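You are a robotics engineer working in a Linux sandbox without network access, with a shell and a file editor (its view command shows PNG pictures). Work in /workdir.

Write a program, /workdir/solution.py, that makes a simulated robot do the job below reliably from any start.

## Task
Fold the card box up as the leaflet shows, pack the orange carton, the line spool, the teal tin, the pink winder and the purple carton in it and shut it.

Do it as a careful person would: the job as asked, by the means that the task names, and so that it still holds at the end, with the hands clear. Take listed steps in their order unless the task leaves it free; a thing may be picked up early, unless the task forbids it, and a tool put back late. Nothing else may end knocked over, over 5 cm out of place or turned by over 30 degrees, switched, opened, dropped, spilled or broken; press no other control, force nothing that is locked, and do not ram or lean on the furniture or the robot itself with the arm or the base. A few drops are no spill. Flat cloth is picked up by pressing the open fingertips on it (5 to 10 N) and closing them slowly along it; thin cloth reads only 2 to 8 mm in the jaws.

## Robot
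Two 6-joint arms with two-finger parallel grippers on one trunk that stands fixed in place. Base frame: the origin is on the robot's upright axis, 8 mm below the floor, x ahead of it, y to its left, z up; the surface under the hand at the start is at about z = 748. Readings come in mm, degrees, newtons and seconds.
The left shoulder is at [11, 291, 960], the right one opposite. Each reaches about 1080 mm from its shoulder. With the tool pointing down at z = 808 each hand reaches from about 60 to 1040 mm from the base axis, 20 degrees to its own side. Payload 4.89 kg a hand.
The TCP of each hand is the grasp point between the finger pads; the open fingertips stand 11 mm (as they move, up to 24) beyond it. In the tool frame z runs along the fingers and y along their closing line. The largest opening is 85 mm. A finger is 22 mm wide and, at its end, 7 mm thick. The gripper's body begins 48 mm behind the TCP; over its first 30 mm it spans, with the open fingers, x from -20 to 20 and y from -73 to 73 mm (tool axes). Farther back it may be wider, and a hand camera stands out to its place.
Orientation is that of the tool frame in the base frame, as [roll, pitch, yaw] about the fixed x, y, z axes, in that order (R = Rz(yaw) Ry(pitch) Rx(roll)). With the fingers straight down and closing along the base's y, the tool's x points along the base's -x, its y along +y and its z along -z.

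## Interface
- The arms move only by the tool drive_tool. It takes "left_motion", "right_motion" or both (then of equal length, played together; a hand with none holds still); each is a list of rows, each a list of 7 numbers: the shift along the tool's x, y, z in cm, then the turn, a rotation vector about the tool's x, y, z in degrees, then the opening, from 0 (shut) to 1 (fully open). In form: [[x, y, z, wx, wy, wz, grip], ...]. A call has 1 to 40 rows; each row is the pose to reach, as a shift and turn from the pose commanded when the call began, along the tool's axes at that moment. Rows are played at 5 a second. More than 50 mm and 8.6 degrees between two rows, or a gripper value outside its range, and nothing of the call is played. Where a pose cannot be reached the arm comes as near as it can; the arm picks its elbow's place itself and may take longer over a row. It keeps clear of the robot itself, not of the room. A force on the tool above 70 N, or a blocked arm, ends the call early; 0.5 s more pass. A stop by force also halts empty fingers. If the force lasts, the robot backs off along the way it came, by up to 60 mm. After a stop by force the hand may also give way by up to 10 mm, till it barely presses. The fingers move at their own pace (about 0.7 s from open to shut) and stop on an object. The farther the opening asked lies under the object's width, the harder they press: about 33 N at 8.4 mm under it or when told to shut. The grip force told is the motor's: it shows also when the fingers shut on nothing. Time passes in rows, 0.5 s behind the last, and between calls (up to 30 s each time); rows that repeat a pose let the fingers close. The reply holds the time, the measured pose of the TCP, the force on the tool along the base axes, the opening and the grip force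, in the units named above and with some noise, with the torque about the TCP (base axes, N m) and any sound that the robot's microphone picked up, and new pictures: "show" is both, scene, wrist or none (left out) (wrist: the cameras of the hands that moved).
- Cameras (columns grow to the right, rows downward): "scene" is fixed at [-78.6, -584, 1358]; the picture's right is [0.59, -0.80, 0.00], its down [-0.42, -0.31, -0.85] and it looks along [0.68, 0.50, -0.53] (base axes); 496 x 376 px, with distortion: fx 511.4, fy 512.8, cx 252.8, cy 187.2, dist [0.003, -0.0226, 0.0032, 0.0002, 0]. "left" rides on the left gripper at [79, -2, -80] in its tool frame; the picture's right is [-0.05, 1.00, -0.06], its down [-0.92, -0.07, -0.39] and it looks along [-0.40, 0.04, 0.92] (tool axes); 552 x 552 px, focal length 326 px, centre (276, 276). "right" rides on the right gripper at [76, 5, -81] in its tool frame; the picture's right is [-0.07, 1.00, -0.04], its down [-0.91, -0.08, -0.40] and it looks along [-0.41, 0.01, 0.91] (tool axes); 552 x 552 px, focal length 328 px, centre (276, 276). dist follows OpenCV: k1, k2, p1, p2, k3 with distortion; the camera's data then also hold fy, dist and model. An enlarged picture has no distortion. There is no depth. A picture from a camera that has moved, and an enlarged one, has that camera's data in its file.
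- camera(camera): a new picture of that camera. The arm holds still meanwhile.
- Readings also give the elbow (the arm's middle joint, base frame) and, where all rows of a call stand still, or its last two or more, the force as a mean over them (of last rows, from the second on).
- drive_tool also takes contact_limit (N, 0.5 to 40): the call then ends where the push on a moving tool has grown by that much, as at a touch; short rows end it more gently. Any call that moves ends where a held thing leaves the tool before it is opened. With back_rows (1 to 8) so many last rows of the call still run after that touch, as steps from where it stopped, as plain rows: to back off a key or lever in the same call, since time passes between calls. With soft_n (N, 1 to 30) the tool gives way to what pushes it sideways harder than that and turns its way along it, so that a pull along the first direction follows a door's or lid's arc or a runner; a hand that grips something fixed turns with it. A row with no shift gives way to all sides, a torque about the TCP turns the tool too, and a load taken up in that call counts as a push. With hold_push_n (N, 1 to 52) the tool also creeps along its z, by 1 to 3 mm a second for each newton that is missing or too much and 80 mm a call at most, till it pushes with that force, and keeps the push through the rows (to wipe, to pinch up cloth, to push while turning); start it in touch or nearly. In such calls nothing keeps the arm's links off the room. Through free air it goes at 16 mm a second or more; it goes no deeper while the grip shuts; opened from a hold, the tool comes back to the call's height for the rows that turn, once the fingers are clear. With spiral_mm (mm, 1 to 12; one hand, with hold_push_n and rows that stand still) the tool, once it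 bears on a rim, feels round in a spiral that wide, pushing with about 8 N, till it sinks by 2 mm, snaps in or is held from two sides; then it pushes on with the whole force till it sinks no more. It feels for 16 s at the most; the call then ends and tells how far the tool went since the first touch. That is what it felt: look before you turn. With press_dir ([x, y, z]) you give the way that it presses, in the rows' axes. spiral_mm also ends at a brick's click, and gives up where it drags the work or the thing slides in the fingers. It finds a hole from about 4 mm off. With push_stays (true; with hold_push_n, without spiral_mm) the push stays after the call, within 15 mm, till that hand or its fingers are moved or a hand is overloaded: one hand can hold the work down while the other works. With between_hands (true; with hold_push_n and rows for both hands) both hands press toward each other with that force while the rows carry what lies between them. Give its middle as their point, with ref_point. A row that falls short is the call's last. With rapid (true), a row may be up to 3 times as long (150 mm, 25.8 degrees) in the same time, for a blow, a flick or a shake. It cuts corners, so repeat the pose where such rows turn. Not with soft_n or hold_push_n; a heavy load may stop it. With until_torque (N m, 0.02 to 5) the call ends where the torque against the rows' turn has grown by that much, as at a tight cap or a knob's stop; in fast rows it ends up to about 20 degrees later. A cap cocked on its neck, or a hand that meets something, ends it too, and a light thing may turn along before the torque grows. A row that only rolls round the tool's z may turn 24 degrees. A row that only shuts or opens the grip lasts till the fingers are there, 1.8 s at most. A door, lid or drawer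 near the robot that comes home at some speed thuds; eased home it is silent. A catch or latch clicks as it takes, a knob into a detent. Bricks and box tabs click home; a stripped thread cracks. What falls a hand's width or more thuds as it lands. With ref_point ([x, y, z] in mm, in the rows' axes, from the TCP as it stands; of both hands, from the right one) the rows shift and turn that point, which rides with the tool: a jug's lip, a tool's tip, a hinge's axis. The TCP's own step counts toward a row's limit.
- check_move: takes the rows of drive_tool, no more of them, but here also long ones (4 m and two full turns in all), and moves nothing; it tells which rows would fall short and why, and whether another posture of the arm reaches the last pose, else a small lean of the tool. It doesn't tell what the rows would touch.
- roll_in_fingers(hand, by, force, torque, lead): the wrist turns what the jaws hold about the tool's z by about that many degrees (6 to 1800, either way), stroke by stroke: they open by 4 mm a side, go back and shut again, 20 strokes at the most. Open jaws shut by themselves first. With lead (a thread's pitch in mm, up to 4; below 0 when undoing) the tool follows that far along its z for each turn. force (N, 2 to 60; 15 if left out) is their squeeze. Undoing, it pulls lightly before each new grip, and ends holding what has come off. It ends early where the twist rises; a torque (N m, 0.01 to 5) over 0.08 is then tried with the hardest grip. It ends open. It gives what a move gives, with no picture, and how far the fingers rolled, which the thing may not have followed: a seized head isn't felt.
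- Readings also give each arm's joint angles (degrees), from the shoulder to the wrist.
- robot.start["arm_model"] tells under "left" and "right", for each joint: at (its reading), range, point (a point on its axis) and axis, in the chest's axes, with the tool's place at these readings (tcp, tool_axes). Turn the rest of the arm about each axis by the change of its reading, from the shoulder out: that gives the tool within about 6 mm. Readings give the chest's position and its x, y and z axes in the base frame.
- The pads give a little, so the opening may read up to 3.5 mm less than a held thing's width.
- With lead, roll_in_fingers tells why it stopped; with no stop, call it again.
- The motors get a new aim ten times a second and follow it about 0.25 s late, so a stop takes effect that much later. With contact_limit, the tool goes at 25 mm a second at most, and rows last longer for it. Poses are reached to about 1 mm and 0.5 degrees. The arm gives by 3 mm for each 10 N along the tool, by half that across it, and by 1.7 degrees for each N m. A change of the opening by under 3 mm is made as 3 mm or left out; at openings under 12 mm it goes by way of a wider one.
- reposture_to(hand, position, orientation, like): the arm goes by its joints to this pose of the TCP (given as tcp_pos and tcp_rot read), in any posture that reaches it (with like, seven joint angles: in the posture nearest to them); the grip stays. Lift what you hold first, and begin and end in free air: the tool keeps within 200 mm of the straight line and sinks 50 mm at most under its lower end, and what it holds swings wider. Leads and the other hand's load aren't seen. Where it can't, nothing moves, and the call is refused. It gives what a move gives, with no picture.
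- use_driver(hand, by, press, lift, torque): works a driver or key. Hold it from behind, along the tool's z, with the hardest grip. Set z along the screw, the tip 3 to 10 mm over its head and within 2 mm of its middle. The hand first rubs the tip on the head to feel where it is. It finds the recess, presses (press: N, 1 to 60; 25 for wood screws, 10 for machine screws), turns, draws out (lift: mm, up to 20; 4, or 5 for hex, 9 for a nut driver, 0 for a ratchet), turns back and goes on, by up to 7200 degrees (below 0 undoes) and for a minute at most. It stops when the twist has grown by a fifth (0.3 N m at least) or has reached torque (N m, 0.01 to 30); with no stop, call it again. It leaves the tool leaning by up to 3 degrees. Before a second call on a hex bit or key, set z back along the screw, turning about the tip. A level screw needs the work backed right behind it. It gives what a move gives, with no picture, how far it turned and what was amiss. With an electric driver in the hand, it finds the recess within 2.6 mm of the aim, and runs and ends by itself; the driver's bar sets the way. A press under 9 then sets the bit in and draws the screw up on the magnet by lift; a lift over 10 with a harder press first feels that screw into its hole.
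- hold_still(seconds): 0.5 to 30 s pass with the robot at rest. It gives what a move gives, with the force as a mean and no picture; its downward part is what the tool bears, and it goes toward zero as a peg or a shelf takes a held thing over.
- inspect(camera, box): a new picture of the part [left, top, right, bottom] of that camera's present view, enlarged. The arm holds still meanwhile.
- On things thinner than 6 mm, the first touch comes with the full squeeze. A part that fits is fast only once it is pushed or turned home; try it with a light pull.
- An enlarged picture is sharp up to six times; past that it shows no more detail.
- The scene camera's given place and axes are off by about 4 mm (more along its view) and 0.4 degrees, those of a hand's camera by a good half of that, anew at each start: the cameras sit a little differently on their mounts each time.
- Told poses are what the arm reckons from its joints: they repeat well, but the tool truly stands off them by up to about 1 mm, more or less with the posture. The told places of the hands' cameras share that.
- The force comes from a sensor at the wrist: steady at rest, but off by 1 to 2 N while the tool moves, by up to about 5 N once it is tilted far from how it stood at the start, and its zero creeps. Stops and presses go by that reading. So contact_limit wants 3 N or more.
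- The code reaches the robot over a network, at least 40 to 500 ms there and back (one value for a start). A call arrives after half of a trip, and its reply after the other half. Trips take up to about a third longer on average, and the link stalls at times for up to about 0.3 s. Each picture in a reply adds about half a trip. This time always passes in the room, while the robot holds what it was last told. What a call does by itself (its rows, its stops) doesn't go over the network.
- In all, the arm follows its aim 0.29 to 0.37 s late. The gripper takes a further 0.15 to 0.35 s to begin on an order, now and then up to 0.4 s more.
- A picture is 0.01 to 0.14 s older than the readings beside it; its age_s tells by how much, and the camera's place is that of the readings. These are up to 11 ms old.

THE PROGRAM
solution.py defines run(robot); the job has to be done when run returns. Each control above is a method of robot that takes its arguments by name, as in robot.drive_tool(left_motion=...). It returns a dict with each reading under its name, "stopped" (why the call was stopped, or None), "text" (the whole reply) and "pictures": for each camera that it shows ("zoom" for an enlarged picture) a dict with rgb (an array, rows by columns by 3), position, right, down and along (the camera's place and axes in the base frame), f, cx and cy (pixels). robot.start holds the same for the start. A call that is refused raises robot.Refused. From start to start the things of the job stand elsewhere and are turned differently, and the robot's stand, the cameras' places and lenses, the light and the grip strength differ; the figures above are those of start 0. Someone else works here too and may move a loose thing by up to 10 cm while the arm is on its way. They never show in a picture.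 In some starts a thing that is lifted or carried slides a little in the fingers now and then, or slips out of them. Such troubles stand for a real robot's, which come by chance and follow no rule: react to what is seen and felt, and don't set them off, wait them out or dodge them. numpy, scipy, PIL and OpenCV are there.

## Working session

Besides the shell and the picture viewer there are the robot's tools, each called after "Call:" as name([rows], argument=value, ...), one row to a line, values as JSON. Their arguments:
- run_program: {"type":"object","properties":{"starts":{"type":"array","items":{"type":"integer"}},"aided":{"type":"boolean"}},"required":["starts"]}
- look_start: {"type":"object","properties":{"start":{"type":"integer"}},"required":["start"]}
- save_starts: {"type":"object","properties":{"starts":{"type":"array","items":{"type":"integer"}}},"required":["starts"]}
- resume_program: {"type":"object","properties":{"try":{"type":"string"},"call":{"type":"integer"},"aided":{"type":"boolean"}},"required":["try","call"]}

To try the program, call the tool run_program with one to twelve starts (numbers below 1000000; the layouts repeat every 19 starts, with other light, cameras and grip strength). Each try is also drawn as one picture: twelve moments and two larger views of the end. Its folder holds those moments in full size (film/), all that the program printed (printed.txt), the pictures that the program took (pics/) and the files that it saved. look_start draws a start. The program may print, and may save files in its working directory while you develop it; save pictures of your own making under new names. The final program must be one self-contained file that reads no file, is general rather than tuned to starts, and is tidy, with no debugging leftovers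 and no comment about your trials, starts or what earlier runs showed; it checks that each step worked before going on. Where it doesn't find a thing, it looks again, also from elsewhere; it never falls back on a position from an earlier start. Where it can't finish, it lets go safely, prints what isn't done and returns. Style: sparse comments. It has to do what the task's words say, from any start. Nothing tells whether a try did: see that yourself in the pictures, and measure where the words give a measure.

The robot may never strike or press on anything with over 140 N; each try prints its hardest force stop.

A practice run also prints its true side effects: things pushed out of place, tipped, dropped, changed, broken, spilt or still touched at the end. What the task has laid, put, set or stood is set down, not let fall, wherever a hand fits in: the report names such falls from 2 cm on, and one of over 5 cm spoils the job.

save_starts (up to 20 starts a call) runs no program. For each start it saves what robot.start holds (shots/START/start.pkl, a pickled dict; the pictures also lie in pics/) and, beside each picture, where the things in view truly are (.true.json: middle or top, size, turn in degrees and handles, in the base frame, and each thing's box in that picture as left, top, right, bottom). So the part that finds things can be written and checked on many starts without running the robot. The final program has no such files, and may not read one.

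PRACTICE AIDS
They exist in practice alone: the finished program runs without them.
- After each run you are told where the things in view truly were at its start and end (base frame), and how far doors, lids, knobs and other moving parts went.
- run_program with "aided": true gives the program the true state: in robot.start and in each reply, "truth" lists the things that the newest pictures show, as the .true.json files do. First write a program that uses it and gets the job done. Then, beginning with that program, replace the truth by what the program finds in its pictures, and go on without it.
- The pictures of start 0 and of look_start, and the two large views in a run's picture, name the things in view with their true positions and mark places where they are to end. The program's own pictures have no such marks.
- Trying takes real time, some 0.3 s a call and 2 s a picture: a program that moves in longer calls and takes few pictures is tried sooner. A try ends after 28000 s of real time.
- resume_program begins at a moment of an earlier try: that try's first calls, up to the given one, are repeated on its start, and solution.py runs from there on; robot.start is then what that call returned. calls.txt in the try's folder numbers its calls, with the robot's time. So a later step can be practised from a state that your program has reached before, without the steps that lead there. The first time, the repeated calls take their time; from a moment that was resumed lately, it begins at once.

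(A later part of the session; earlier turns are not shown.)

```bash
cd /workdir && cut -c1-230 runs/077_start1926/log.txt | grep -v "travel<rest" | sed -e 's/| .*box\[/| box[/' | head -230
```

```text
== step 12 pack the orange carton call 248
250 t769 travel<look<look_down L[39.5,63.6,202.8] F[0,1,-1] w84.7/0 | box[1,2,3] 0.1 tilt0
   fit True like 0.63/0.76 at 646,5,735 270 back 33 err 1.2,1.7,-0.0
   things 
252 t775 travel<look<hover R[274.4,34.2,74.7] F[-0,0,1] w84.7/0 | box[1,2,3] -0.0 tilt0
   things 
   OFF 41
253 t778 grasp<grasp<put_in R[234.8,42.7,45.1] F[-1,0,1] w46.6/0
254 t780 lower<grasp<grasp R[235.1,42.4,7.3] F[1,1,2] w46.6/0
255 t782 grasp<grasp<put_in R[235.0,42.4,6.9] F[-0,1,1] w26.3/16
256 t784 carry<carry<grasp R[235.1,42.7,54.2] F[-0,0,-0] w26.3/16 | box[1,2,3] -0.0 tilt0
257 t787 carry<carry<put_in R[-31.7,33.3,53.7] F[1,-0,1] w26.3/16 | box[1,2,3] -0.0 tilt0
   things oran[10,33,58 y0 e0,1]
   overhang 0.0
258 t788 set_down<put_in<pack R[-30.8,34.6,48.6] F[0,1,1] w26.3/16
259 t792 set_down<put_in<pack R[-30.7,34.9,9.5] F[1,-1,5] w26.3/16
260 t794 set_down<put_in<pack R[-30.8,34.9,10.2] F[-0,1,0] w32.6/0
261 t796 set_down<put_in<pack R[-30.6,34.8,63.5] F[1,0,0] w32.6/0
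262 t800 travel<look<look_down R[-9.1,81.7,202.6] F[-1,-0,1] w85.1/0 | box[1,2,3] -0.0 tilt0
   fit True like 0.54/0.68 at 646,5,735 270 back 33 err 1.1,1.6,0.1
   things oran[11,35,14 y0 e-0,-0]
   things oran[11,35,14 y0 e-0,-0]
264 t806 travel<look<look_down L[9.0,67.6,202.7] F[0,0,-0] w85.1/0 | box[1,2,3] 0.1 tilt0
266 t812 travel<look<look_down R[-98.5,21.9,147.5] F[0,0,2] w85.1/0 | box[1,2,3] 0.1 tilt0
267 t814 travel<look<look_down R[23.9,24.8,148.1] F[-0,0,3] w85.1/0 | box[1,2,3] 0.1 tilt0
268 t817 travel<look<look_down R[21.2,114.4,147.8] F[0,0,2] w85.1/0 | box[1,2,3] 0.1 tilt0
== step 13 pack the line spool call 268
270 t823 travel<look<look_down L[40.1,62.6,203.7] F[1,1,-1] w85.1/0 | box[1,2,3] 0.1 tilt0
   fit True like 0.63/0.75 at 646,5,735 270 back 33 err 1.1,1.9,-0.0
   things oran[11,35,14 y0 e0,-1]
272 t830 travel<look<hover R[264.8,110.6,75.1] F[-1,-0,1] w84.7/0 | box[1,2,3] -0.0 tilt0
   things oran[11,35,14 y0 unseen]
273 t832 grasp<grasp<put_in R[264.7,110.6,44.8] F[-0,-0,1] w69.9/0
274 t834 lower<grasp<grasp R[264.8,110.8,7.2] F[-0,0,2] w69.9/0
275 t836 grasp<grasp<put_in R[264.8,110.9,7.2] F[0,-0,1] w50.3/21
276 t838 carry<carry<grasp R[264.9,110.6,54.5] F[-0,-0,1] w50.3/21 | box[1,2,3] -0.0 tilt0
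277 t842 carry<carry<put_in R[-47.6,-12.7,53.1] F[0,0,1] w50.3/21 | box[1,2,3] -0.0 tilt0
   things oran[11,35,14 y0 unseen] line[-48,-13,56 e1,1]
   overhang -0.4
278 t844 set_down<put_in<pack R[-47.6,-12.7,49.2] F[1,-1,1] w50.3/21
279 t847 set_down<put_in<pack R[-47.6,-12.2,10.1] F[0,0,2] w50.3/21
   ! stopped in row 14 (right hand): touch
280 t849 set_down<put_in<pack R[-47.4,-12.1,10.1] F[0,0,1] w55.9/0
281 t851 set_down<put_in<pack R[-47.9,-12.1,63.2] F[0,-1,1] w55.9/0
282 t853 travel<look<look_down R[-9.0,80.8,202.8] F[-0,-0,1] w84.7/0 | box[0,1,3] -0.0 tilt0
   fit True like 0.56/0.70 at 646,6,735 270 back 33 err 1.2,0.7,0.2
   things oran[11,35,14 y0 e-0,-0] line[-48,-14,13 e0,0]
   things oran[11,35,14 y0 e-0,-0] line[-48,-14,13 e0,0]
== step 14 pack the teal tin call 282
284 t860 travel<look<hover L[-284.4,69.2,74.6] F[0,0,-0] w85.1/0 | box[1,1,3] 0.2 tilt0
   things oran[11,35,14 y0 unseen] line[-48,-14,13 unseen]
285 t862 grasp<grasp<put_in L[-284.9,67.5,45.9] F[-1,0,-0] w60.3/0
286 t864 lower<grasp<grasp L[-284.9,67.9,7.4] F[0,0,-1] w60.3/0
287 t866 grasp<grasp<put_in L[-285.0,67.8,7.8] F[0,0,-0] w40.3/17
288 t868 carry<carry<grasp L[-285.1,67.5,54.5] F[-0,0,-1] w40.3/17 | box[1,1,3] 0.2 tilt0
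289 t870 carry<carry<put_in L[-258.3,49.5,54.5] F[1,0,-1] w36.3/0 | box[1,1,3] 0.2 tilt0
   ! stopped in row 6 (left hand): the held thing left the tool; the commanded pose is now the measured one
   MISSED 289 pack ('teal tin',) stopped in row 6 (left hand): the held thing left the tool; the commanded pose is now the measured one
290 t872 retreat L[-258.0,49.2,55.8] F[0,0,-1] w44.4/0
291 t874 retreat L[-257.9,49.2,167.9] F[1,-0,-1] w44.4/0
292 t877 travel<look<look_down L[9.2,81.1,201.8] F[0,0,0] w84.7/0 | box[1,1,3] 0.2 tilt0
   fit True like 0.56/0.72 at 646,7,735 270 back 33 err 1.5,0.9,0.2
   things oran[11,35,14 y0 e0,-1] line[-47,-13,13 e1,-0]
293 t882 travel<look<look_down L[-206.3,49.5,201.6] F[1,0,-0] w84.7/0 | box[2,1,3] 0.2 tilt0
294 t884 travel<look<look_down L[-190.8,154.7,147.4] F[0,0,-0] w84.7/0 | box[2,1,3] 0.2 tilt0
295 t886 travel<look<look_down L[-283.5,74.5,147.5] F[1,1,-0] w84.7/0 | box[2,1,3] 0.2 tilt0
296 t888 travel<look<look_down L[-190.6,-5.4,146.8] F[0,0,0] w84.7/0 | box[2,1,3] 0.2 tilt0
297 t892 travel<look<hover L[-267.6,74.0,75.4] F[0,-0,-0] w84.7/0 | box[2,1,3] 0.2 tilt0
   things oran[11,35,14 y0 unseen] line[-47,-13,13 unseen]
298 t894 grasp<grasp<put_in L[-267.6,73.4,45.7] F[0,-0,-0] w59.9/0
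299 t896 lower<grasp<grasp L[-267.5,74.0,7.0] F[0,-0,-1] w59.9/0
300 t898 grasp<grasp<put_in L[-267.5,74.0,7.1] F[0,0,-0] w39.6/17
301 t900 carry<carry<grasp L[-267.6,73.6,54.6] F[0,1,-1] w39.6/17 | box[2,1,3] 0.2 tilt0
302 t904 carry<carry<put_in L[17.5,-11.2,54.6] F[-0,0,-1] w39.6/17 | box[2,1,3] 0.2 tilt0
   things oran[11,35,14 y0 unseen] line[-47,-13,13 unseen] teal[18,-10,58 TILT1 e0,-2]
   overhang 0.6
303 t906 set_down<put_in<pack L[17.1,-10.9,49.4] F[-0,-0,-0] w39.6/17
304 t909 set_down<put_in<pack L[17.4,-11.1,9.7] F[0,-1,4] w39.6/17
305 t911 set_down<put_in<pack L[17.4,-11.2,10.1] F[1,-0,0] w45.5/0
306 t913 set_down<put_in<pack L[17.3,-11.5,63.6] F[0,0,-1] w45.5/0
307 t915 travel<look<look_down L[9.5,81.2,203.0] F[0,-1,-1] w85.1/0 | box[2,1,3] 0.2 tilt0
   fit True like 0.55/0.71 at 646,6,735 270 back 33 err 1.1,0.9,0.2
   things oran[11,35,14 y0 e1,-1] line[-48,-13,13 e1,-0] teal[17,-10,14 e-0,-0]
   things oran[11,35,14 y0 e1,-1] line[-48,-13,13 e1,-0] teal[17,-10,14 e-0,-0]
308 t919 travel<nudge<pack L[52.6,-11.3,45.5] F[-1,0,-0] w0.0/25
309 t921 lower<nudge<pack L[53.0,-10.4,6.9] F[0,0,-0] w0.0/25
310 t924 nudge<pack L[22.0,-10.3,7.0] F[0,0,-0] w0.0/25
311 t925 nudge<pack L[24.4,-10.2,50.3] F[-0,-0,-1] w0.0/25
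312 t928 travel<look<look_down L[8.7,81.8,202.6] F[0,-0,-0] w85.1/0 | box[0,1,3] 0.2 tilt0
   fit True like 0.51/0.69 at 646,6,735 270 back 33 err 0.2,1.2,0.1
   things oran[11,35,14 y0 e1,-1] line[-56,-12,13 e1,-1] teal[-11,-12,14 e1,-1]
== step 15 pack the pink winder call 312
313 t932 travel<look<hover L[-313.6,220.3,74.1] F[-0,0,0] w85.1/0 | box[0,1,3] 0.1 tilt0
   things oran[11,35,14 y0 unseen] line[-56,-12,13 unseen] teal[-11,-12,14 unseen]
314 t934 grasp<grasp<put_in L[-313.7,220.3,45.3] F[1,-1,-1] w40.3/0
315 t937 lower<grasp<grasp L[-313.7,220.3,7.4] F[-0,1,-0] w40.3/0
316 t938 grasp<grasp<put_in L[-313.8,220.6,7.1] F[-0,0,-0] w20.4/17
317 t940 carry<carry<grasp L[-313.8,220.4,54.3] F[0,-0,-0] w20.4/17 | box[0,1,3] 0.1 tilt0
   things oran[11,35,14 y0 unseen] line[-56,-12,13 unseen] teal[-11,-12,14 unseen]
   overhang -0.0
318 t947 carry<carry<put_in L[51.6,-5.4,54.0] F[0,-1,-1] w20.4/17 | box[0,1,3] 0.1 tilt0
   things oran[11,35,14 y0 unseen] line[-56,-12,13 unseen] teal[-11,-12,14 unseen] pink[52,-5,59 y0 e0,-1]
   overhang -0.7
319 t948 set_down<put_in<pack L[50.3,-5.6,48.2] F[-0,0,0] w20.4/17
320 t952 set_down<put_in<pack L[50.2,-5.7,9.5] F[0,-0,0] w20.4/17
   ! stopped in row 14 (left hand): touch
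321 t954 set_down<put_in<pack L[50.2,-5.7,9.8] F[0,-1,-0] w26.6/0
322 t956 set_down<put_in<pack L[50.6,-5.9,62.3] F[0,0,-0] w26.6/0
323 t959 travel<look<look_down L[39.7,64.2,202.1] F[0,-0,-0] w85.1/0 | box[0,1,3] 0.1 tilt0
   fit True like 0.62/0.73 at 646,6,735 270 back 34 err 0.4,1.2,0.1
   things oran[11,36,14 y1 e0,-1] line[-56,-12,13 e0,-1] teal[-11,-12,14 e1,-0] pink[50,-5,14 y0 e0,-2]
   things oran[11,36,14 y1 e0,-1] line[-56,-12,13 e0,-1] teal[-11,-12,14 e1,-0] pink[50,-5,14 y0 e0,-2]
== step 16 pack the purple carton call 323
325 t965 travel<look<hover R[241.2,232.0,75.5] F[1,0,2] w85.1/0 | box[0,1,3] 0.1 tilt0
   things oran[11,36,14 y1 unseen] line[-56,-12,13 unseen] teal[-11,-12,14 unseen] pink[50,-5,14 y0 unseen]
326 t967 grasp<grasp<put_in R[238.9,232.3,45.0] F[-1,0,1] w67.3/0
327 t970 lower<grasp<grasp R[238.8,232.1,6.1] F[-0,-1,1] w67.3/0
328 t971 grasp<grasp<put_in R[238.7,232.0,6.9] F[0,0,1] w45.9/12
329 t973 carry<carry<grasp R[238.6,232.0,54.4] F[-0,0,1] w45.9/12 | box[0,1,3] 0.1 tilt0
330 t980 carry<carry<put_in R[44.7,-36.2,55.7] F[-0,-0,0] w45.9/12 | box[0,1,3] 0.1 tilt0
   things oran[11,36,14 y1 unseen] line[-56,-12,13 unseen] teal[-11,-12,14 unseen] pink[50,-5,14 y0 unseen] purp[44,-39,60 y1 e1,2]
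   overhang 0.9
331 t981 set_down<put_in<pack R[42.6,-33.7,48.9] F[-0,0,1] w45.9/12
332 t982 set_down<put_in<pack R[42.5,-33.5,48.2] F[-0,1,1] w45.9/13
   ! stopped in row 3 (right hand): touch
333 t984 set_down<put_in<pack R[42.6,-33.6,48.2] F[-0,0,1] w52.2/0
334 t985 set_down<put_in<pack R[43.7,-34.1,63.1] F[0,1,1] w52.2/0
335 t988 travel<look<look_down R[-7.4,80.0,203.2] F[0,-0,2] w85.1/0 | box[0,1,3] 0.1 tilt0
   fit True like 0.55/0.69 at 646,6,735 270 back 33 err 0.1,0.7,0.2
   things oran[11,36,14 y1 e-0,-0] line[-56,-13,13 e0,-0] teal[-11,-12,14 e0,1] pink[50,2,14 y0 e0,-1] purp[42,-31,15 y0 e1,-0]
   things oran[11,36,14 y1 e-0,-0] line[-56,-13,13 e0,-0] teal[-11,-12,14 e0,1] pink[50,2,14 y0 e0,-1] purp[42,-31,15 y0 e1,-0]
336 t991 travel<look<look_down R[2.7,-0.2,202.9] F[-1,-0,2] w85.1/0 | box[0,1,3] 0.2 tilt0
337 t993 travel<look<look_down R[-67.4,-44.5,148.4] F[-0,0,3] w85.1/0 | box[0,1,3] 0.2 tilt0
338 t996 travel<look<look_down R[53.9,-41.4,146.5] F[-1,0,2] w85.1/0 | box[0,1,3] 0.2 tilt0
339 t998 travel<look<look_down R[35.6,79.2,147.9] F[0,0,3] w85.1/0 | box[0,1,3] 0.2 tilt0
== step 17 shut the lid call 339
341 t1004 travel<look<look_down L[39.9,63.5,202.1] F[0,-0,0] w85.1/0 | box[0,1,3] 0.2 tilt0
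   fit True like 0.62/0.72 at 646,6,735 270 back 33 err 0.1,1.0,0.1
   things oran[11,36,14 y1 e0,-1] line[-56,-12,13 e1,-1] teal[-11,-12,14 e1,-0] pink[50,2,14 y0 e0,-3] purp[42,-31,15 y0 e1,-0]
   things oran[11,36,14 y1 e0,-1] line[-56,-12,13 e1,-1] teal[-11,-12,14 e1,-0] pink[50,2,14 y0 e0,-3] purp[42,-31,15 y0 e1,-0]
342 t1008 travel<pinch<turn_box L[-91.3,15.7,72.2] F[-1,0,-0] w30.3/0
343 t1011 lower<pinch<turn_box L[-91.6,15.3,26.6] F[-1,0,0] w30.3/0
344 t1013 pinch<turn_box<shut L[-91.4,15.2,26.6] F[-1,0,0] w3.0/38
345 t1017 turn_box<shut L[48.8,-19.4,27.9] F[0,-0,-1] w3.0/39
346 t1019 let_go<turn_box<shut L[-91.9,15.5,28.7] F[-0,-0,0] w30.0/0
347 t1020 let_go<turn_box<shut L[-92.1,15.8,73.7] F[0,-0,-1] w30.0/0
348 t1023 travel<look<look_down L[8.6,81.4,202.6] F[-0,-0,-1] w85.1/0 | box[0,1,3] 0.0 tilt0
   fit True like 0.52/0.67 at 714,-74,735 350 back 33 err 1.1,1.0,0.4
   things oran[11,33,14 y0 e0,-0] line[-55,-13,13 e-0,0] teal[-10,-12,14 e-0,-0] pink[51,-3,14 y-2 e-0,-2] purp[43,-32,15 y0 e-0,0]
349 t1029 travel<tuck_lid<shut L[-0.6,224.9,49.5] F[-1,0,-0] w0.0/35
350 t1032 travel<tuck_lid<shut R[0.8,-60.7,52.6] F[1,1,-0] w0.0/35
351 t1034 tuck_lid<shut R[0.5,-59.0,40.1] F[-4,-2,16] w0.0/34
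352 t1038 tuck_lid<shut L[-0.5,70.0,128.9] F[-1,1,0] w0.0/34 r[0.8,-59.4,40.0] F[-3,-2,17] w0.0/34
353 t1042 tuck_lid<shut L[-0.4,15.2,75.4] F[-1,0,2] w0.0/34 r[0.9,-59.3,40.0] F[-3,-2,16] w0.0/34
354 t1045 tuck_lid<shut L[-0.4,98.0,37.1] F[-2,0,0] w0.0/35 r[1.0,-59.4,40.0] F[-3,-2,16] w0.0/35
355 t1048 tuck_lid<shut L[0.0,61.2,44.9] F[-1,5,4] w0.0/34 r[1.1,-59.4,40.0] F[-2,-2,16] w0.0/34
356 t1050 tuck_lid<shut L[0.2,57.8,41.5] F[-6,4,18] w0.0/34 r[1.2,-59.4,40.0] F[-1,-2,15] w0.0/34
357 t1053 tuck_lid<shut l[0.7,57.3,41.5] F[-6,3,18] w0.0/34 R[-0.3,-39.6,123.2] F[1,0,0] w0.0/35
358 t1056 tuck_lid<shut l[0.8,57.1,41.3] F[-5,3,19] w0.0/34 R[0.0,-60.2,85.5] F[1,-0,1] w0.0/35
359 t1058 tuck_lid<shut l[1.0,57.0,41.1] F[-4,2,19] w0.0/34 R[0.6,-57.6,66.6] F[2,-2,2] w0.0/34
360 t1060 tuck_lid<shut l[1.2,57.1,41.0] F[-4,1,18] w0.0/34 R[-0.0,-59.3,49.4] F[1,-1,2] w0.0/34
361 t1062 tuck_lid<shut l[1.3,57.4,40.9] F[-3,2,17] w0.0/34 R[0.5,-58.9,40.8] F[-2,-3,16] w0.0/34
362 t1065 tuck_lid<shut L[2.1,10.5,75.4] F[-5,27,13] w0.0/34 r[1.2,-62.8,40.6] F[-3,-16,16] w0.0/34
363 t1066 tuck_lid<shut L[2.2,9.8,72.9] F[-9,27,32] w0.0/34 r[1.6,-62.8,40.6] F[-1,-17,15] w0.0/34
364 t1068 tuck_lid<shut R[2.1,-64.3,40.9] F[-1,-2,4] w0.0/34
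   ! stopped in row 3 (left hand): the force on the tool passed its limit at 70 N (the readings are from after the stop); the commanded pose is now the measured one
   MISSED 364 shut () stopped in row 3 (left hand): the force on the tool passed its limit at 70 N (the readings are from after the stop); the commanded pose is now the measured one
365 t1069 retreat L[2.3,8.0,70.7] F[-3,2,3] w8.1/0
366 t1072 retreat L[2.4,8.3,168.0] F[-2,-0,-0] w8.1/0
367 t1074 retreat R[2.1,-63.4,41.2] F[-1,-0,4] w8.1/0
368 t1077 retreat R[2.3,-63.2,165.4] F[1,1,1] w8.1/0
370 t1086 travel<look<look_down L[8.5,81.4,202.0] F[-1,-1,-0] w85.1/0 | box[3,-4,3] -0.6 tilt0
   fit True like 0.29/0.55 at 714,-79,735 349 back 38 err 1.5,1.0,-0.1
   things oran[12,29,14 y-6 e0,-0] line[-54,-12,13 e-1,-1] teal[-9,-12,14 e-0,0] pink[51,-3,14 y-3 e0,-1] purp[43,-32,15 y0 e-0,0]
   things oran[12,29,14 y-6 e0,-0] line[-54,-12,13 e-1,-1] teal[-9,-12,14 e-0,0] pink[51,-3,14 y-3 e0,-1] purp[43,-32,15 y0 e-0,0]
371 t1096 travel<tuck_lid<shut L[0.1,225.6,49.3] F[-2,-0,0] w0.0/24
372 t1099 travel<tuck_lid<shut R[1.1,-61.1,52.6] F[1,2,-1] w0.0/35
373 t1101 tuck_lid<shut R[0.4,-59.1,40.2] F[-1,-3,15] w0.0/34
374 t1105 tuck_lid<shut L[-0.4,70.5,129.3] F[-1,0,-0] w0.0/24 r[0.4,-59.4,40.2] F[-0,-1,16] w0.0/34
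375 t1108 tuck_lid<shut L[-0.4,15.3,75.3] F[-1,0,1] w0.0/34 r[0.5,-59.3,40.1] F[-1,-3,16] w0.0/34
376 t1111 tuck_lid<shut L[-0.4,98.8,37.6] F[-1,-1,0] w0.0/24 r[0.6,-59.1,40.0] F[-1,-3,16] w0.0/34
377 t1115 tuck_lid<shut L[0.0,60.2,44.6] F[-1,1,4] w0.0/34 r[0.6,-59.1,40.0] F[-0,-3,16] w0.0/34
378 t1116 tuck_lid<shut L[0.3,58.0,42.1] F[-6,2,22] w0.0/34 r[0.6,-59.1,40.1] F[1,-2,15] w0.0/34
379 t1120 tuck_lid<shut l[0.8,57.9,42.1] F[-6,1,22] w0.0/34 R[-0.3,-39.5,122.7] F[0,0,-0] w0.0/35
380 t1122 tuck_lid<shut l[1.1,57.8,42.5] F[-5,1,22] w0.0/34 R[-0.2,-60.6,86.0] F[-0,1,1] w0.0/35
381 t1125 tuck_lid<shut l[1.2,58.7,42.2] F[-4,3,22] w0.0/34 R[-0.1,-57.2,67.1] F[1,-1,1] w0.0/34
382 t1127 tuck_lid<shut l[1.4,58.7,42.0] F[-4,2,21] w0.0/34 R[0.0,-58.9,50.1] F[2,-1,2] w0.0/34
383 t1129 tuck_lid<shut l[1.5,59.0,42.0] F[-3,3,20] w0.0/34 R[0.2,-58.9,40.8] F[-1,-2,15] w0.0/33
384 t1131 tuck_lid<shut L[-0.4,-0.1,69.8] F[-1,-0,0] w0.0/24 r[0.3,-58.9,40.8] F[-3,-2,17] w0.0/34
385 t1133 tuck_lid<shut L[-0.1,-0.3,58.8] F[-2,-0,5] w0.0/34 r[0.3,-58.9,40.8] F[-2,-2,17] w0.0/34
386 t1136 tuck_lid<shut l[-0.1,-0.2,58.6] F[-3,-0,5] w0.0/34 R[0.2,-92.6,57.8] F[1,1,-0] w0.0/35
387 t1138 tuck_lid<shut L[-0.3,-0.6,58.2] F[-7,5,19] w0.0/34
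   MISSED 387 shut () the flap does not go in
388 t1140 retreat l[-0.1,-0.9,58.1] F[-7,4,19] w0.0/34 R[0.2,-92.4,57.8] F[1,0,-0] w8.1/0
389 t1143 retreat l[0.0,-1.0,58.0] F[-6,3,18] w0.0/34 R[-0.1,-92.1,165.6] F[1,1,0] w8.1/0
390 t1146 retreat L[0.0,-0.6,58.9] F[-2,0,1] w8.1/1
391 t1148 retreat L[0.4,-2.1,159.6] F[-1,-1,-1] w8.1/0
393 t1157 travel<look<look_down L[9.1,80.0,193.1] F[-0,0,-1] w85.1/0 | box[-0,1,3] -0.1 tilt0
   fit True like 0.83/0.82 at 713,-79,735 349 back 51 err 0.8,1.5,-0.3
   things oran[12,28,14 y-6 e-0,-6] line[-55,-12,13 e0,-0] teal[-10,-12,14 e0,-0] pink[50,-2,14 y-5 e-0,-1] purp[43,-31,15 y0 e0,-0]
   things oran[12,28,14 y-6 e-0,-6] line[-55,-12,13 e0,-0] teal[-10,-12,14 e0,-0] pink[50,-2,14 y-5 e-0,-1] purp[43,-31,15 y0 e0,-0]
394 t1167 travel<tuck_lid<shut L[0.0,225.8,50.4] F[-2,0,0] w0.0/35
395 t1170 travel<tuck_lid<shut R[-0.6,-60.3,53.0] F[1,0,-1] w0.0/35
396 t1172 tuck_lid<shut R[0.8,-59.0,40.2] F[-4,-2,18] w0.0/34
397 t1176 tuck_lid<shut L[-1.2,70.0,128.6] F[-1,0,0] w0.0/35 r[0.9,-58.9,40.1] F[-4,-2,19] w0.0/34
398 t1179 tuck_lid<shut L[-0.4,15.1,76.8] F[-0,0,4] w0.0/34 r[1.0,-58.9,40.1] F[-4,-2,18] w0.0/34
399 t1183 tuck_lid<shut L[-0.7,98.2,36.4] F[-1,-0,0] w0.0/35 r[1.1,-59.0,40.1] F[-4,-2,18] w0.0/34
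400 t1186 tuck_lid<shut L[-0.6,60.4,43.0] F[1,1,4] w0.0/34 r[1.2,-59.0,40.1] F[-3,-2,18] w0.0/34
401 t1188 tuck_lid<shut L[-0.5,57.7,42.7] F[-6,3,23] w0.0/34 r[1.2,-59.0,40.1] F[-2,-2,17] w0.0/34
402 t1191 tuck_lid<shut l[-0.0,57.7,42.7] F[-6,2,24] w0.0/34 R[1.0,-39.1,122.4] F[0,1,1] w0.0/36
403 t1194 tuck_lid<shut l[0.3,57.8,42.7] F[-5,2,24] w0.0/34 R[0.3,-60.8,85.7] F[1,1,1] w0.0/35
404 t1196 tuck_lid<shut l[0.4,58.9,42.5] F[-4,4,23] w0.0/34 R[0.6,-57.2,65.7] F[-0,-0,2] w0.0/34
405 t1198 tuck_lid<shut l[0.6,58.7,42.4] F[-3,3,23] w0.0/34 R[0.9,-59.1,49.6] F[-0,-1,1] w0.0/34
406 t1200 tuck_lid<shut l[0.8,58.4,42.4] F[-2,3,22] w0.0/34 R[1.0,-59.0,40.9] F[-2,-2,18] w0.0/34
407 t1202 tuck_lid<shut L[-0.9,-0.2,68.4] F[-1,-1,-0] w0.0/35 r[1.0,-59.0,40.9] F[-3,-2,19] w0.0/34
408 t1205 tuck_lid<shut L[-0.7,-0.3,58.2] F[-2,-0,6] w0.0/34 r[1.1,-59.0,40.7] F[-2,-2,18] w0.0/34
409 t1208 tuck_lid<shut l[-0.7,-0.4,58.0] F[-3,-1,7] w0.0/34 R[0.7,-92.5,57.4] F[1,1,0] w0.0/35
410 t1210 tuck_lid<shut L[-0.6,-0.6,57.8] F[-6,2,19] w0.0/34
   MISSED 410 shut () the flap does not go in
411 t1212 retreat l[-0.4,-0.8,57.7] F[-6,4,20] w0.0/34 R[0.6,-92.3,57.5] F[1,1,0] w8.1/0
412 t1215 retreat l[-0.3,-1.0,57.7] F[-6,2,19] w0.0/34 R[0.3,-92.9,165.8] F[0,1,0] w8.1/0
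413 t1217 retreat L[-0.3,-0.6,58.4] F[-1,-0,1] w8.1/0
414 t1220 retreat L[-0.1,-2.8,158.9] F[-1,-1,0] w8.1/0
416 t1229 travel<look<look_down L[8.7,79.1,192.6] F[-1,-0,0] w85.1/0 | box[1,0,3] -0.3 tilt0
   fit True like 0.97/0.77 at 713,-81,735 350 back 80 err 0.8,1.7,-0.6
   things oran[12,28,14 y-6 unseen] line[-55,-12,13 unseen] teal[-10,-11,14 unseen] pink[50,-1,14 y-8 unseen] purp[42,-31,15 y0 unseen]
   things oran[12,28,14 y-6 unseen] line[-55,-12,13 unseen] teal[-10,-11,14 unseen] pink[50,-1,14 y-8 unseen] purp[42,-31,15 y0 unseen]
417 t1239 travel<shut L[-0.1,0.0,75.3] F[-1,0,0] w0.0/35
418 t1240 shut L[-0.4,-47.3,69.5] F[-1,0,1] w0.0/35
419 t1243 shut L[-0.5,-48.1,67.5] F[-13,4,44] w0.0/34
```

View /workdir/runs/077_start1926/film.png

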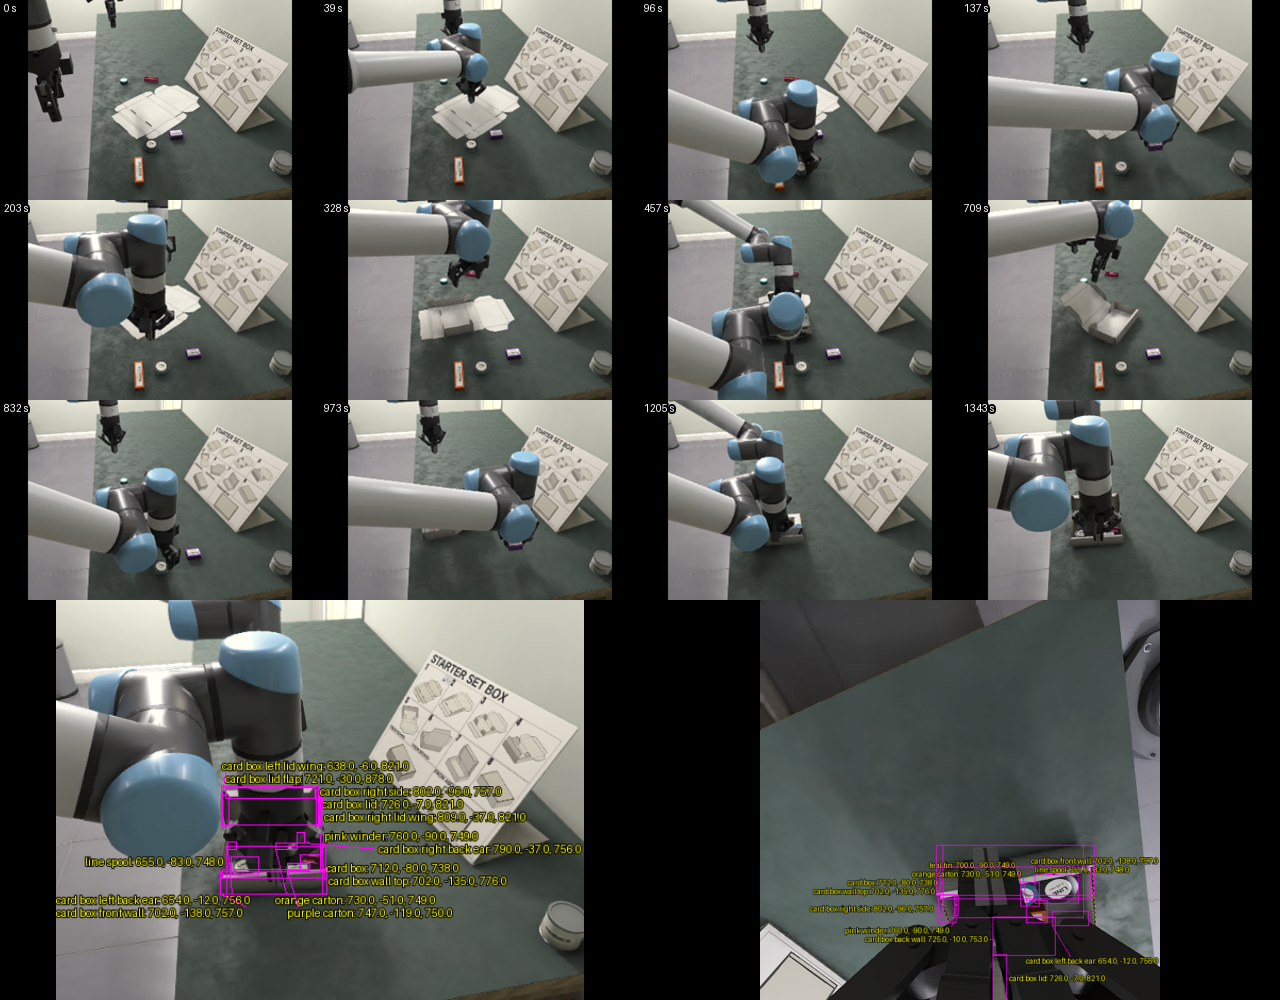

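```bash
cd /workdir; cut -c1-260 runs/077_start1926/log.txt | grep -v "travel<rest" | awk '/^(34[0-8]|370|393|416|4[2-4][0-9]) /||/MISSED 4/{print}' | head -60; grep -n "def berth" -A48 job.py
```

```text
341 t1004 travel<look<look_down L[39.9,63.5,202.1] F[0,-0,0] w85.1/0 | BW=34 LBE=94 LLW=92 LF=63 RBE=93 RLW=93 RS=92 WT=87 box[0,1,3] 0.2 tilt0
342 t1008 travel<pinch<turn_box L[-91.3,15.7,72.2] F[-1,0,-0] w30.3/0
343 t1011 lower<pinch<turn_box L[-91.6,15.3,26.6] F[-1,0,0] w30.3/0
344 t1013 pinch<turn_box<shut L[-91.4,15.2,26.6] F[-1,0,0] w3.0/38
345 t1017 turn_box<shut L[48.8,-19.4,27.9] F[0,-0,-1] w3.0/39
346 t1019 let_go<turn_box<shut L[-91.9,15.5,28.7] F[-0,-0,0] w30.0/0
347 t1020 let_go<turn_box<shut L[-92.1,15.8,73.7] F[0,-0,-1] w30.0/0
348 t1023 travel<look<look_down L[8.6,81.4,202.6] F[-0,-0,-1] w85.1/0 | BW=34 FW=89 LBE=94 LLW=92 LF=63 RBE=93 RLW=93 WT=87 box[0,1,3] 0.0 tilt0
370 t1086 travel<look<look_down L[8.5,81.4,202.0] F[-1,-1,-0] w85.1/0 | BW=51 FW=89 LBE=95 LLW=92 LID=40 LF=67 RBE=94 RLW=93 WT=88 box[3,-4,3] -0.6 tilt0
393 t1157 travel<look<look_down L[9.1,80.0,193.1] F[-0,0,-1] w85.1/0 | BW=52 LBE=89 LLW=92 LID=47 LF=67 RBE=90 RLW=92 RS=91 WT=88 box[-0,1,3] -0.1 tilt0
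   MISSED 410 shut () the flap does not go in
416 t1229 travel<look<look_down L[8.7,79.1,192.6] F[-1,-0,0] w85.1/0 | BW=85 LBE=89 LLW=92 LID=82 LF=89 RBE=89 RLW=91 RS=91 WT=88 box[1,0,3] -0.3 tilt0
420 t1246 travel<look<shut L[-0.8,120.5,174.9] F[-1,0,-0] w85.1/0 | BW=51 FW=89 LBE=88 LLW=92 LID=47 LF=67 RBE=89 RLW=92 WT=88 box[1,2,3] -0.6 tilt0
   MISSED 420 shut () the lid does not stay shut
421 t1255 travel<look<look_down L[8.3,80.9,203.0] F[-0,0,-1] w85.1/0 | BW=51 FW=89 LBE=88 LLW=92 LID=47 LF=67 RBE=89 RLW=92 WT=88 box[1,2,3] -0.7 tilt0
422 t1265 travel<tuck_lid<shut L[-0.5,224.8,49.8] F[-2,0,0] w0.0/35
423 t1268 travel<tuck_lid<shut R[0.0,-60.6,51.6] F[0,1,-1] w0.0/36
424 t1270 tuck_lid<shut R[-0.6,-59.2,39.8] F[-3,-1,15] w0.0/34
425 t1274 tuck_lid<shut L[-0.7,69.6,127.9] F[-1,0,-0] w0.0/35 r[-0.5,-59.1,39.8] F[-4,-1,16] w0.0/34
426 t1277 tuck_lid<shut L[-0.0,15.4,76.5] F[-1,0,6] w0.0/34 r[-0.4,-59.1,39.8] F[-3,-1,16] w0.0/34
427 t1280 tuck_lid<shut L[-0.6,98.6,36.1] F[-1,-1,0] w0.0/35 r[-0.3,-59.1,39.8] F[-3,-1,16] w0.0/33
428 t1283 tuck_lid<shut L[-0.6,60.2,43.0] F[0,1,4] w0.0/34 r[-0.3,-59.1,39.8] F[-3,-1,16] w0.0/34
429 t1285 tuck_lid<shut L[-0.5,57.8,42.7] F[-7,2,24] w0.0/34 r[-0.2,-59.1,39.8] F[-1,-1,15] w0.0/34
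430 t1288 tuck_lid<shut l[0.2,57.5,42.2] F[-6,1,25] w0.0/34 R[-0.2,-39.3,123.1] F[0,1,1] w0.0/35
431 t1291 tuck_lid<shut l[0.5,57.6,42.2] F[-5,1,24] w0.0/34 R[-0.6,-60.5,86.1] F[1,1,1] w0.0/36
432 t1293 tuck_lid<shut l[0.8,58.6,42.2] F[-5,3,24] w0.0/34 R[-0.3,-57.1,66.9] F[2,-1,1] w0.0/33
433 t1295 tuck_lid<shut l[0.9,58.6,42.0] F[-4,3,24] w0.0/34 R[-0.3,-59.2,50.4] F[1,-0,2] w0.0/34
434 t1297 tuck_lid<shut l[1.1,58.6,42.1] F[-3,3,23] w0.0/34 R[-0.2,-58.7,40.9] F[-2,-4,15] w0.0/34
435 t1300 tuck_lid<shut L[-1.1,0.1,68.0] F[-1,1,-0] w0.0/35 r[-0.1,-58.5,40.9] F[-2,-2,17] w0.0/33
436 t1302 tuck_lid<shut L[-0.6,0.1,57.9] F[-3,-1,8] w0.0/34 r[-0.1,-58.6,40.9] F[-2,-3,16] w0.0/34
437 t1306 tuck_lid<shut l[-0.5,0.1,57.7] F[-3,-1,9] w0.0/34 R[-0.2,-92.7,57.9] F[0,1,0] w0.0/36
438 t1308 tuck_lid<shut L[-0.3,-0.4,57.5] F[-7,2,22] w0.0/34
   MISSED 438 shut () the flap does not go in
439 t1310 retreat l[-0.2,-0.5,57.4] F[-7,2,22] w0.0/34 R[-1.0,-91.6,58.6] F[-0,2,1] w8.1/0
440 t1313 retreat l[-0.1,-0.5,57.4] F[-6,2,21] w0.0/34 R[-1.0,-92.5,166.0] F[0,1,0] w8.1/0
441 t1315 retreat L[-0.1,-0.4,58.2] F[-1,-1,4] w8.1/0
442 t1318 retreat L[-0.3,-3.2,158.3] F[-0,-0,-0] w8.1/0
444 t1326 travel<look<look_down L[8.0,78.8,192.3] F[-0,-0,-0] w85.1/0 | BW=85 LBE=89 LLW=91 LID=82 LF=89 RBE=89 RLW=89 RS=91 WT=88 box[-1,0,3] 0.4 tilt0
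445 t1336 travel<shut L[-0.6,0.3,74.8] F[-0,-0,1] w0.0/33
446 t1338 shut L[0.3,-47.5,69.8] F[-1,-0,-0] w0.0/33
447 t1340 shut L[0.3,-48.7,67.1] F[-13,4,42] w0.0/33
448 t1343 travel<look<shut L[0.4,120.5,174.8] F[-1,-0,-0] w85.1/0 | BW=51 FW=89 LBE=89 LLW=91 LID=48 LF=67 RBE=89 RLW=89 WT=88 box[0,1,3] 0.2 tilt0
   MISSED 448 shut () the lid does not stay shut
677:    def berth(self, thing, across):
678-        """A thing's slot, or the nearest place where it and the fingers fit: the spot and the camera's bearing."""
679-        slot, usual = vec(*self.slot(thing), CARD), 0 if thing.name in (ORANGE, PURPLE) else 90
680-        spots, ways = grid(slot, 140, 80, 2).reshape(-1, 3), []
681-        for camera in usual, 90 - usual:
682-            ring = solid(SPOOL, 0.04)[::2] * (1, 1, 0)
683-            body = ring if thing.round else ring / abs(ring).max(1, keepdims=True)
684-            body = body * (thing.length, thing.width, 0) / 2 @ rz(camera + 90 * (thing.name == PURPLE))
685-            points = spots[:, None] + np.r_[body, finger_spots(camera, across + 2)]
686-            room = np.minimum(self.room_at(self.box.point(points), thing, True), 51 - spots[:, 1] - body[:, 1].max())
687-            merit = np.minimum(room, 2) - norm(spots - slot, axis=1) / 100 - 0.3 * (camera != usual)
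688-            ways.append((merit.max(), camera, spots[merit.argmax()]))
689-        _, camera, spot = max(ways, key=lambda way: way[0])
690-        return self.box.point(spot), camera
691-
692-    def nudge(self, h, name, way, to):
693-        """Push a packed thing along the box with shut fingers, till its near edge is there."""
694-        x, y = self.span(name)[int(way < 0)] - 16 * way, self.box.local(self.things[name].foot)[1]
695-        fingers, R = vec(x, y, 7) + finger_spots(90, 0), tool(-90)
696-        if (to - x) * way < 17 or self.room_at(self.box.point(fingers), self.things[name], True) < -3:
697-            return
698-        self.rest(OTHER[h])
699-        self.travel({h: self.box.tip([x, y, 45], R)})
700-        self.lower(h, self.box.tip([x, y, 7], R))
701-        self.move(h, self.box.tip([to - 12.5 * way, y, 7], R), step=4)
702-        self.move(h, self.box.tip([to - 15 * way, y, 7], R), self.box.tip([to - 15 * way, y, 50], R), step=15)
703-        self.things[name].foot += self.box.R[:, 0] * (to - x - 16 * way)
704-        self.locate(h)
705-
706-    def make_room(self, h):
707-        """Push the row's things apart to leave a gap for the last one."""
708-        row = self.breadth(SPOOL) + self.breadth(TIN)
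709-        for _ in range(4):
710-            left, right = self.span(TIN)[1], self.span(WINDER)[0]
711-            lack = self.breadth(PURPLE) + 8 - (right - left)
712-            if lack < 3:
713-                return
714-            if left > row - 78:
715-                self.nudge(h, TIN, -1, max(left - lack, row - 81))
716-            else:
717-                self.nudge(h, WINDER, 1, min(right + lack, 83 - self.breadth(WINDER)))
718-
719-    def pack(self, name):
720-        h = LEFT
721-        self.locate(h)
722-        for _ in range(3):
723-            thing = self.where(name)
724-            if self.inside(thing):
725-                off = abs(self.box.local(thing.foot)[:2] - self.slot(thing))
```

```bash
cd /workdir && ls runs/077_start1926/pics | grep png | tail -12; cat sheet.py
```

```text
392_right.png
393_right.png
394_right.png
396_left.png
403_left.png
426_left.png
451_left.png
475_left.png
479_left.png
480_left.png
504_left.png
509_left.png
import sys,glob,cv2,numpy as np
d,a,b=sys.argv[1],int(sys.argv[2]),int(sys.argv[3]); s=int(sys.argv[4]) if len(sys.argv)>4 else 276; n=1660//s
ims=[]
for f in sorted(glob.glob(f'runs/{d}/pics/*.png')):
    k=f.split('/')[-1]
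    if a<=int(k[:3])<=b:
        im=cv2.resize(cv2.imread(f),(s,s),interpolation=cv2.INTER_AREA); cv2.putText(im,k[:5],(4,16),0,0.55,(0,255,255),1); ims.append(im)
n=min(n,len(ims))
while len(ims)%n: ims.append(0*ims[0])
cv2.imwrite('v/a.png',np.vstack([np.hstack(ims[i:i+n]) for i in range(0,len(ims),n)]))
```

```bash
cd /workdir && grep -l "flap does not go in\|does not stay shut" runs/*/printed.txt | tail -20; sed -n '/== step 17/,$p' runs/076_start1926/log.txt | cut -c1-220 | grep -v "travel<rest"; python3 sheet.py 077_start1926 396 509 400
```

```text
runs/046_start12/printed.txt
runs/048_start12/printed.txt
runs/049_start12/printed.txt
runs/077_start1926/printed.txt
== step 17 shut the lid call 379
   things oran[-32,35,14 y0 e1,-1] line[-56,-13,13 e0,-0] teal[-11,-12,14 e1,-0] pink[63,3,14 y0 e1,-1] purp[34,-8,15 y0 e-0,-0]
381 t1121 travel<pinch<turn_box L[-91.4,14.2,71.7] F[0,0,-0] w30.0/0
382 t1123 lower<pinch<turn_box L[-91.2,15.2,27.3] F[0,0,-0] w30.0/0
383 t1126 pinch<turn_box<shut L[-91.1,15.2,26.5] F[0,-0,0] w3.0/38
384 t1129 turn_box<shut L[47.3,-18.1,28.3] F[0,-0,-0] w3.0/39
385 t1131 let_go<turn_box<shut L[-90.7,15.5,29.1] F[0,0,0] w30.0/0
386 t1133 let_go<turn_box<shut L[-90.9,15.5,73.7] F[0,-0,-1] w30.0/0
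387 t1135 travel<look<look_down L[9.0,82.3,202.5] F[-1,-1,-0] w85.1/0 | BW=34 FW=89 LBE=94 LLW=92 LF=63 RBE=93 RLW=93 WT=87 box[2,0,3] 0.0 tilt0
   fit True like 0.53/0.67 at 715,-74,735 350 back 33 err 0.9,0.5,0.2
   things oran[-32,34,14 y0 e-0,-0] line[-56,-13,13 e-0,-0] teal[-10,-13,14 e-1,-0] pink[63,-2,14 y0 e0,0] purp[33,-11,15 y0 e-0,-0]
388 t1142 travel<tuck_lid<shut L[-1.1,224.7,50.5] F[-1,-1,0] w0.0/33
389 t1144 travel<tuck_lid<shut R[-0.0,-60.6,51.7] F[1,1,-1] w0.0/32
390 t1146 tuck_lid<shut R[0.1,-59.1,40.1] F[-4,-3,16] w0.0/34
391 t1150 tuck_lid<shut L[0.1,70.5,128.5] F[-0,1,0] w0.0/34 r[0.2,-59.1,40.1] F[-3,-2,16] w0.0/34
392 t1154 tuck_lid<shut L[0.9,15.1,74.8] F[-1,-0,2] w0.0/34 r[0.3,-59.0,40.1] F[-3,-2,16] w0.0/34
393 t1157 tuck_lid<shut L[0.4,98.6,36.6] F[-1,-0,-1] w0.0/34 r[0.4,-59.0,40.1] F[-3,-2,17] w0.0/35
394 t1160 tuck_lid<shut L[0.8,61.2,44.4] F[-0,4,5] w0.0/34 r[0.4,-59.0,40.1] F[-2,-2,16] w0.0/34
395 t1162 tuck_lid<shut L[0.8,57.9,41.3] F[-6,4,20] w0.0/34 r[0.5,-59.0,40.1] F[-1,-2,15] w0.0/34
396 t1165 tuck_lid<shut l[1.3,57.5,41.3] F[-5,3,21] w0.0/34 R[0.1,-39.2,123.4] F[1,1,0] w0.0/33
397 t1168 tuck_lid<shut l[1.6,57.5,41.3] F[-5,3,21] w0.0/34 R[0.4,-60.3,85.9] F[0,0,1] w0.0/33
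398 t1170 tuck_lid<shut l[1.8,57.3,41.0] F[-4,2,20] w0.0/34 R[0.5,-57.8,67.0] F[2,-2,2] w0.0/34
399 t1172 tuck_lid<shut l[1.9,57.4,40.9] F[-4,2,20] w0.0/34 R[-0.2,-59.4,50.1] F[1,-3,3] w0.0/34
400 t1174 tuck_lid<shut l[1.9,57.8,40.9] F[-2,2,19] w0.0/34 R[-0.1,-59.0,41.0] F[-4,-5,16] w0.0/34
401 t1177 tuck_lid<shut L[0.3,0.1,67.8] F[-1,0,-0] w0.0/33 r[0.5,-58.2,40.9] F[-4,-2,17] w0.0/34
402 t1178 tuck_lid<shut L[0.6,-0.2,56.9] F[-2,0,4] w0.0/34 r[0.5,-58.2,40.9] F[-4,-3,17] w0.0/34
403 t1182 tuck_lid<shut R[1.1,-92.5,57.6] F[1,1,1] w0.0/32
404 t1184 tuck_lid<shut L[0.7,-1.7,48.2] F[-1,-0,2] w0.0/34
406 t1189 shut L[0.9,-47.9,69.7] F[-1,0,-0] w0.0/33
407 t1192 shut L[0.6,-50.0,45.2] F[-1,-1,2] w0.0/34
408 t1194 travel<look<shut L[0.7,120.2,175.0] F[-0,0,0] w85.1/0 | BW=86 FW=89 LBE=89 LLW=92 LS=89 LID=93 RBE=89 RLW=92 WT=87 box[3,1,3] 0.2 tilt0
   fit True like 1.00/0.66 at 717,-74,735 350 back 86 err 1.2,0.1,0.1
```

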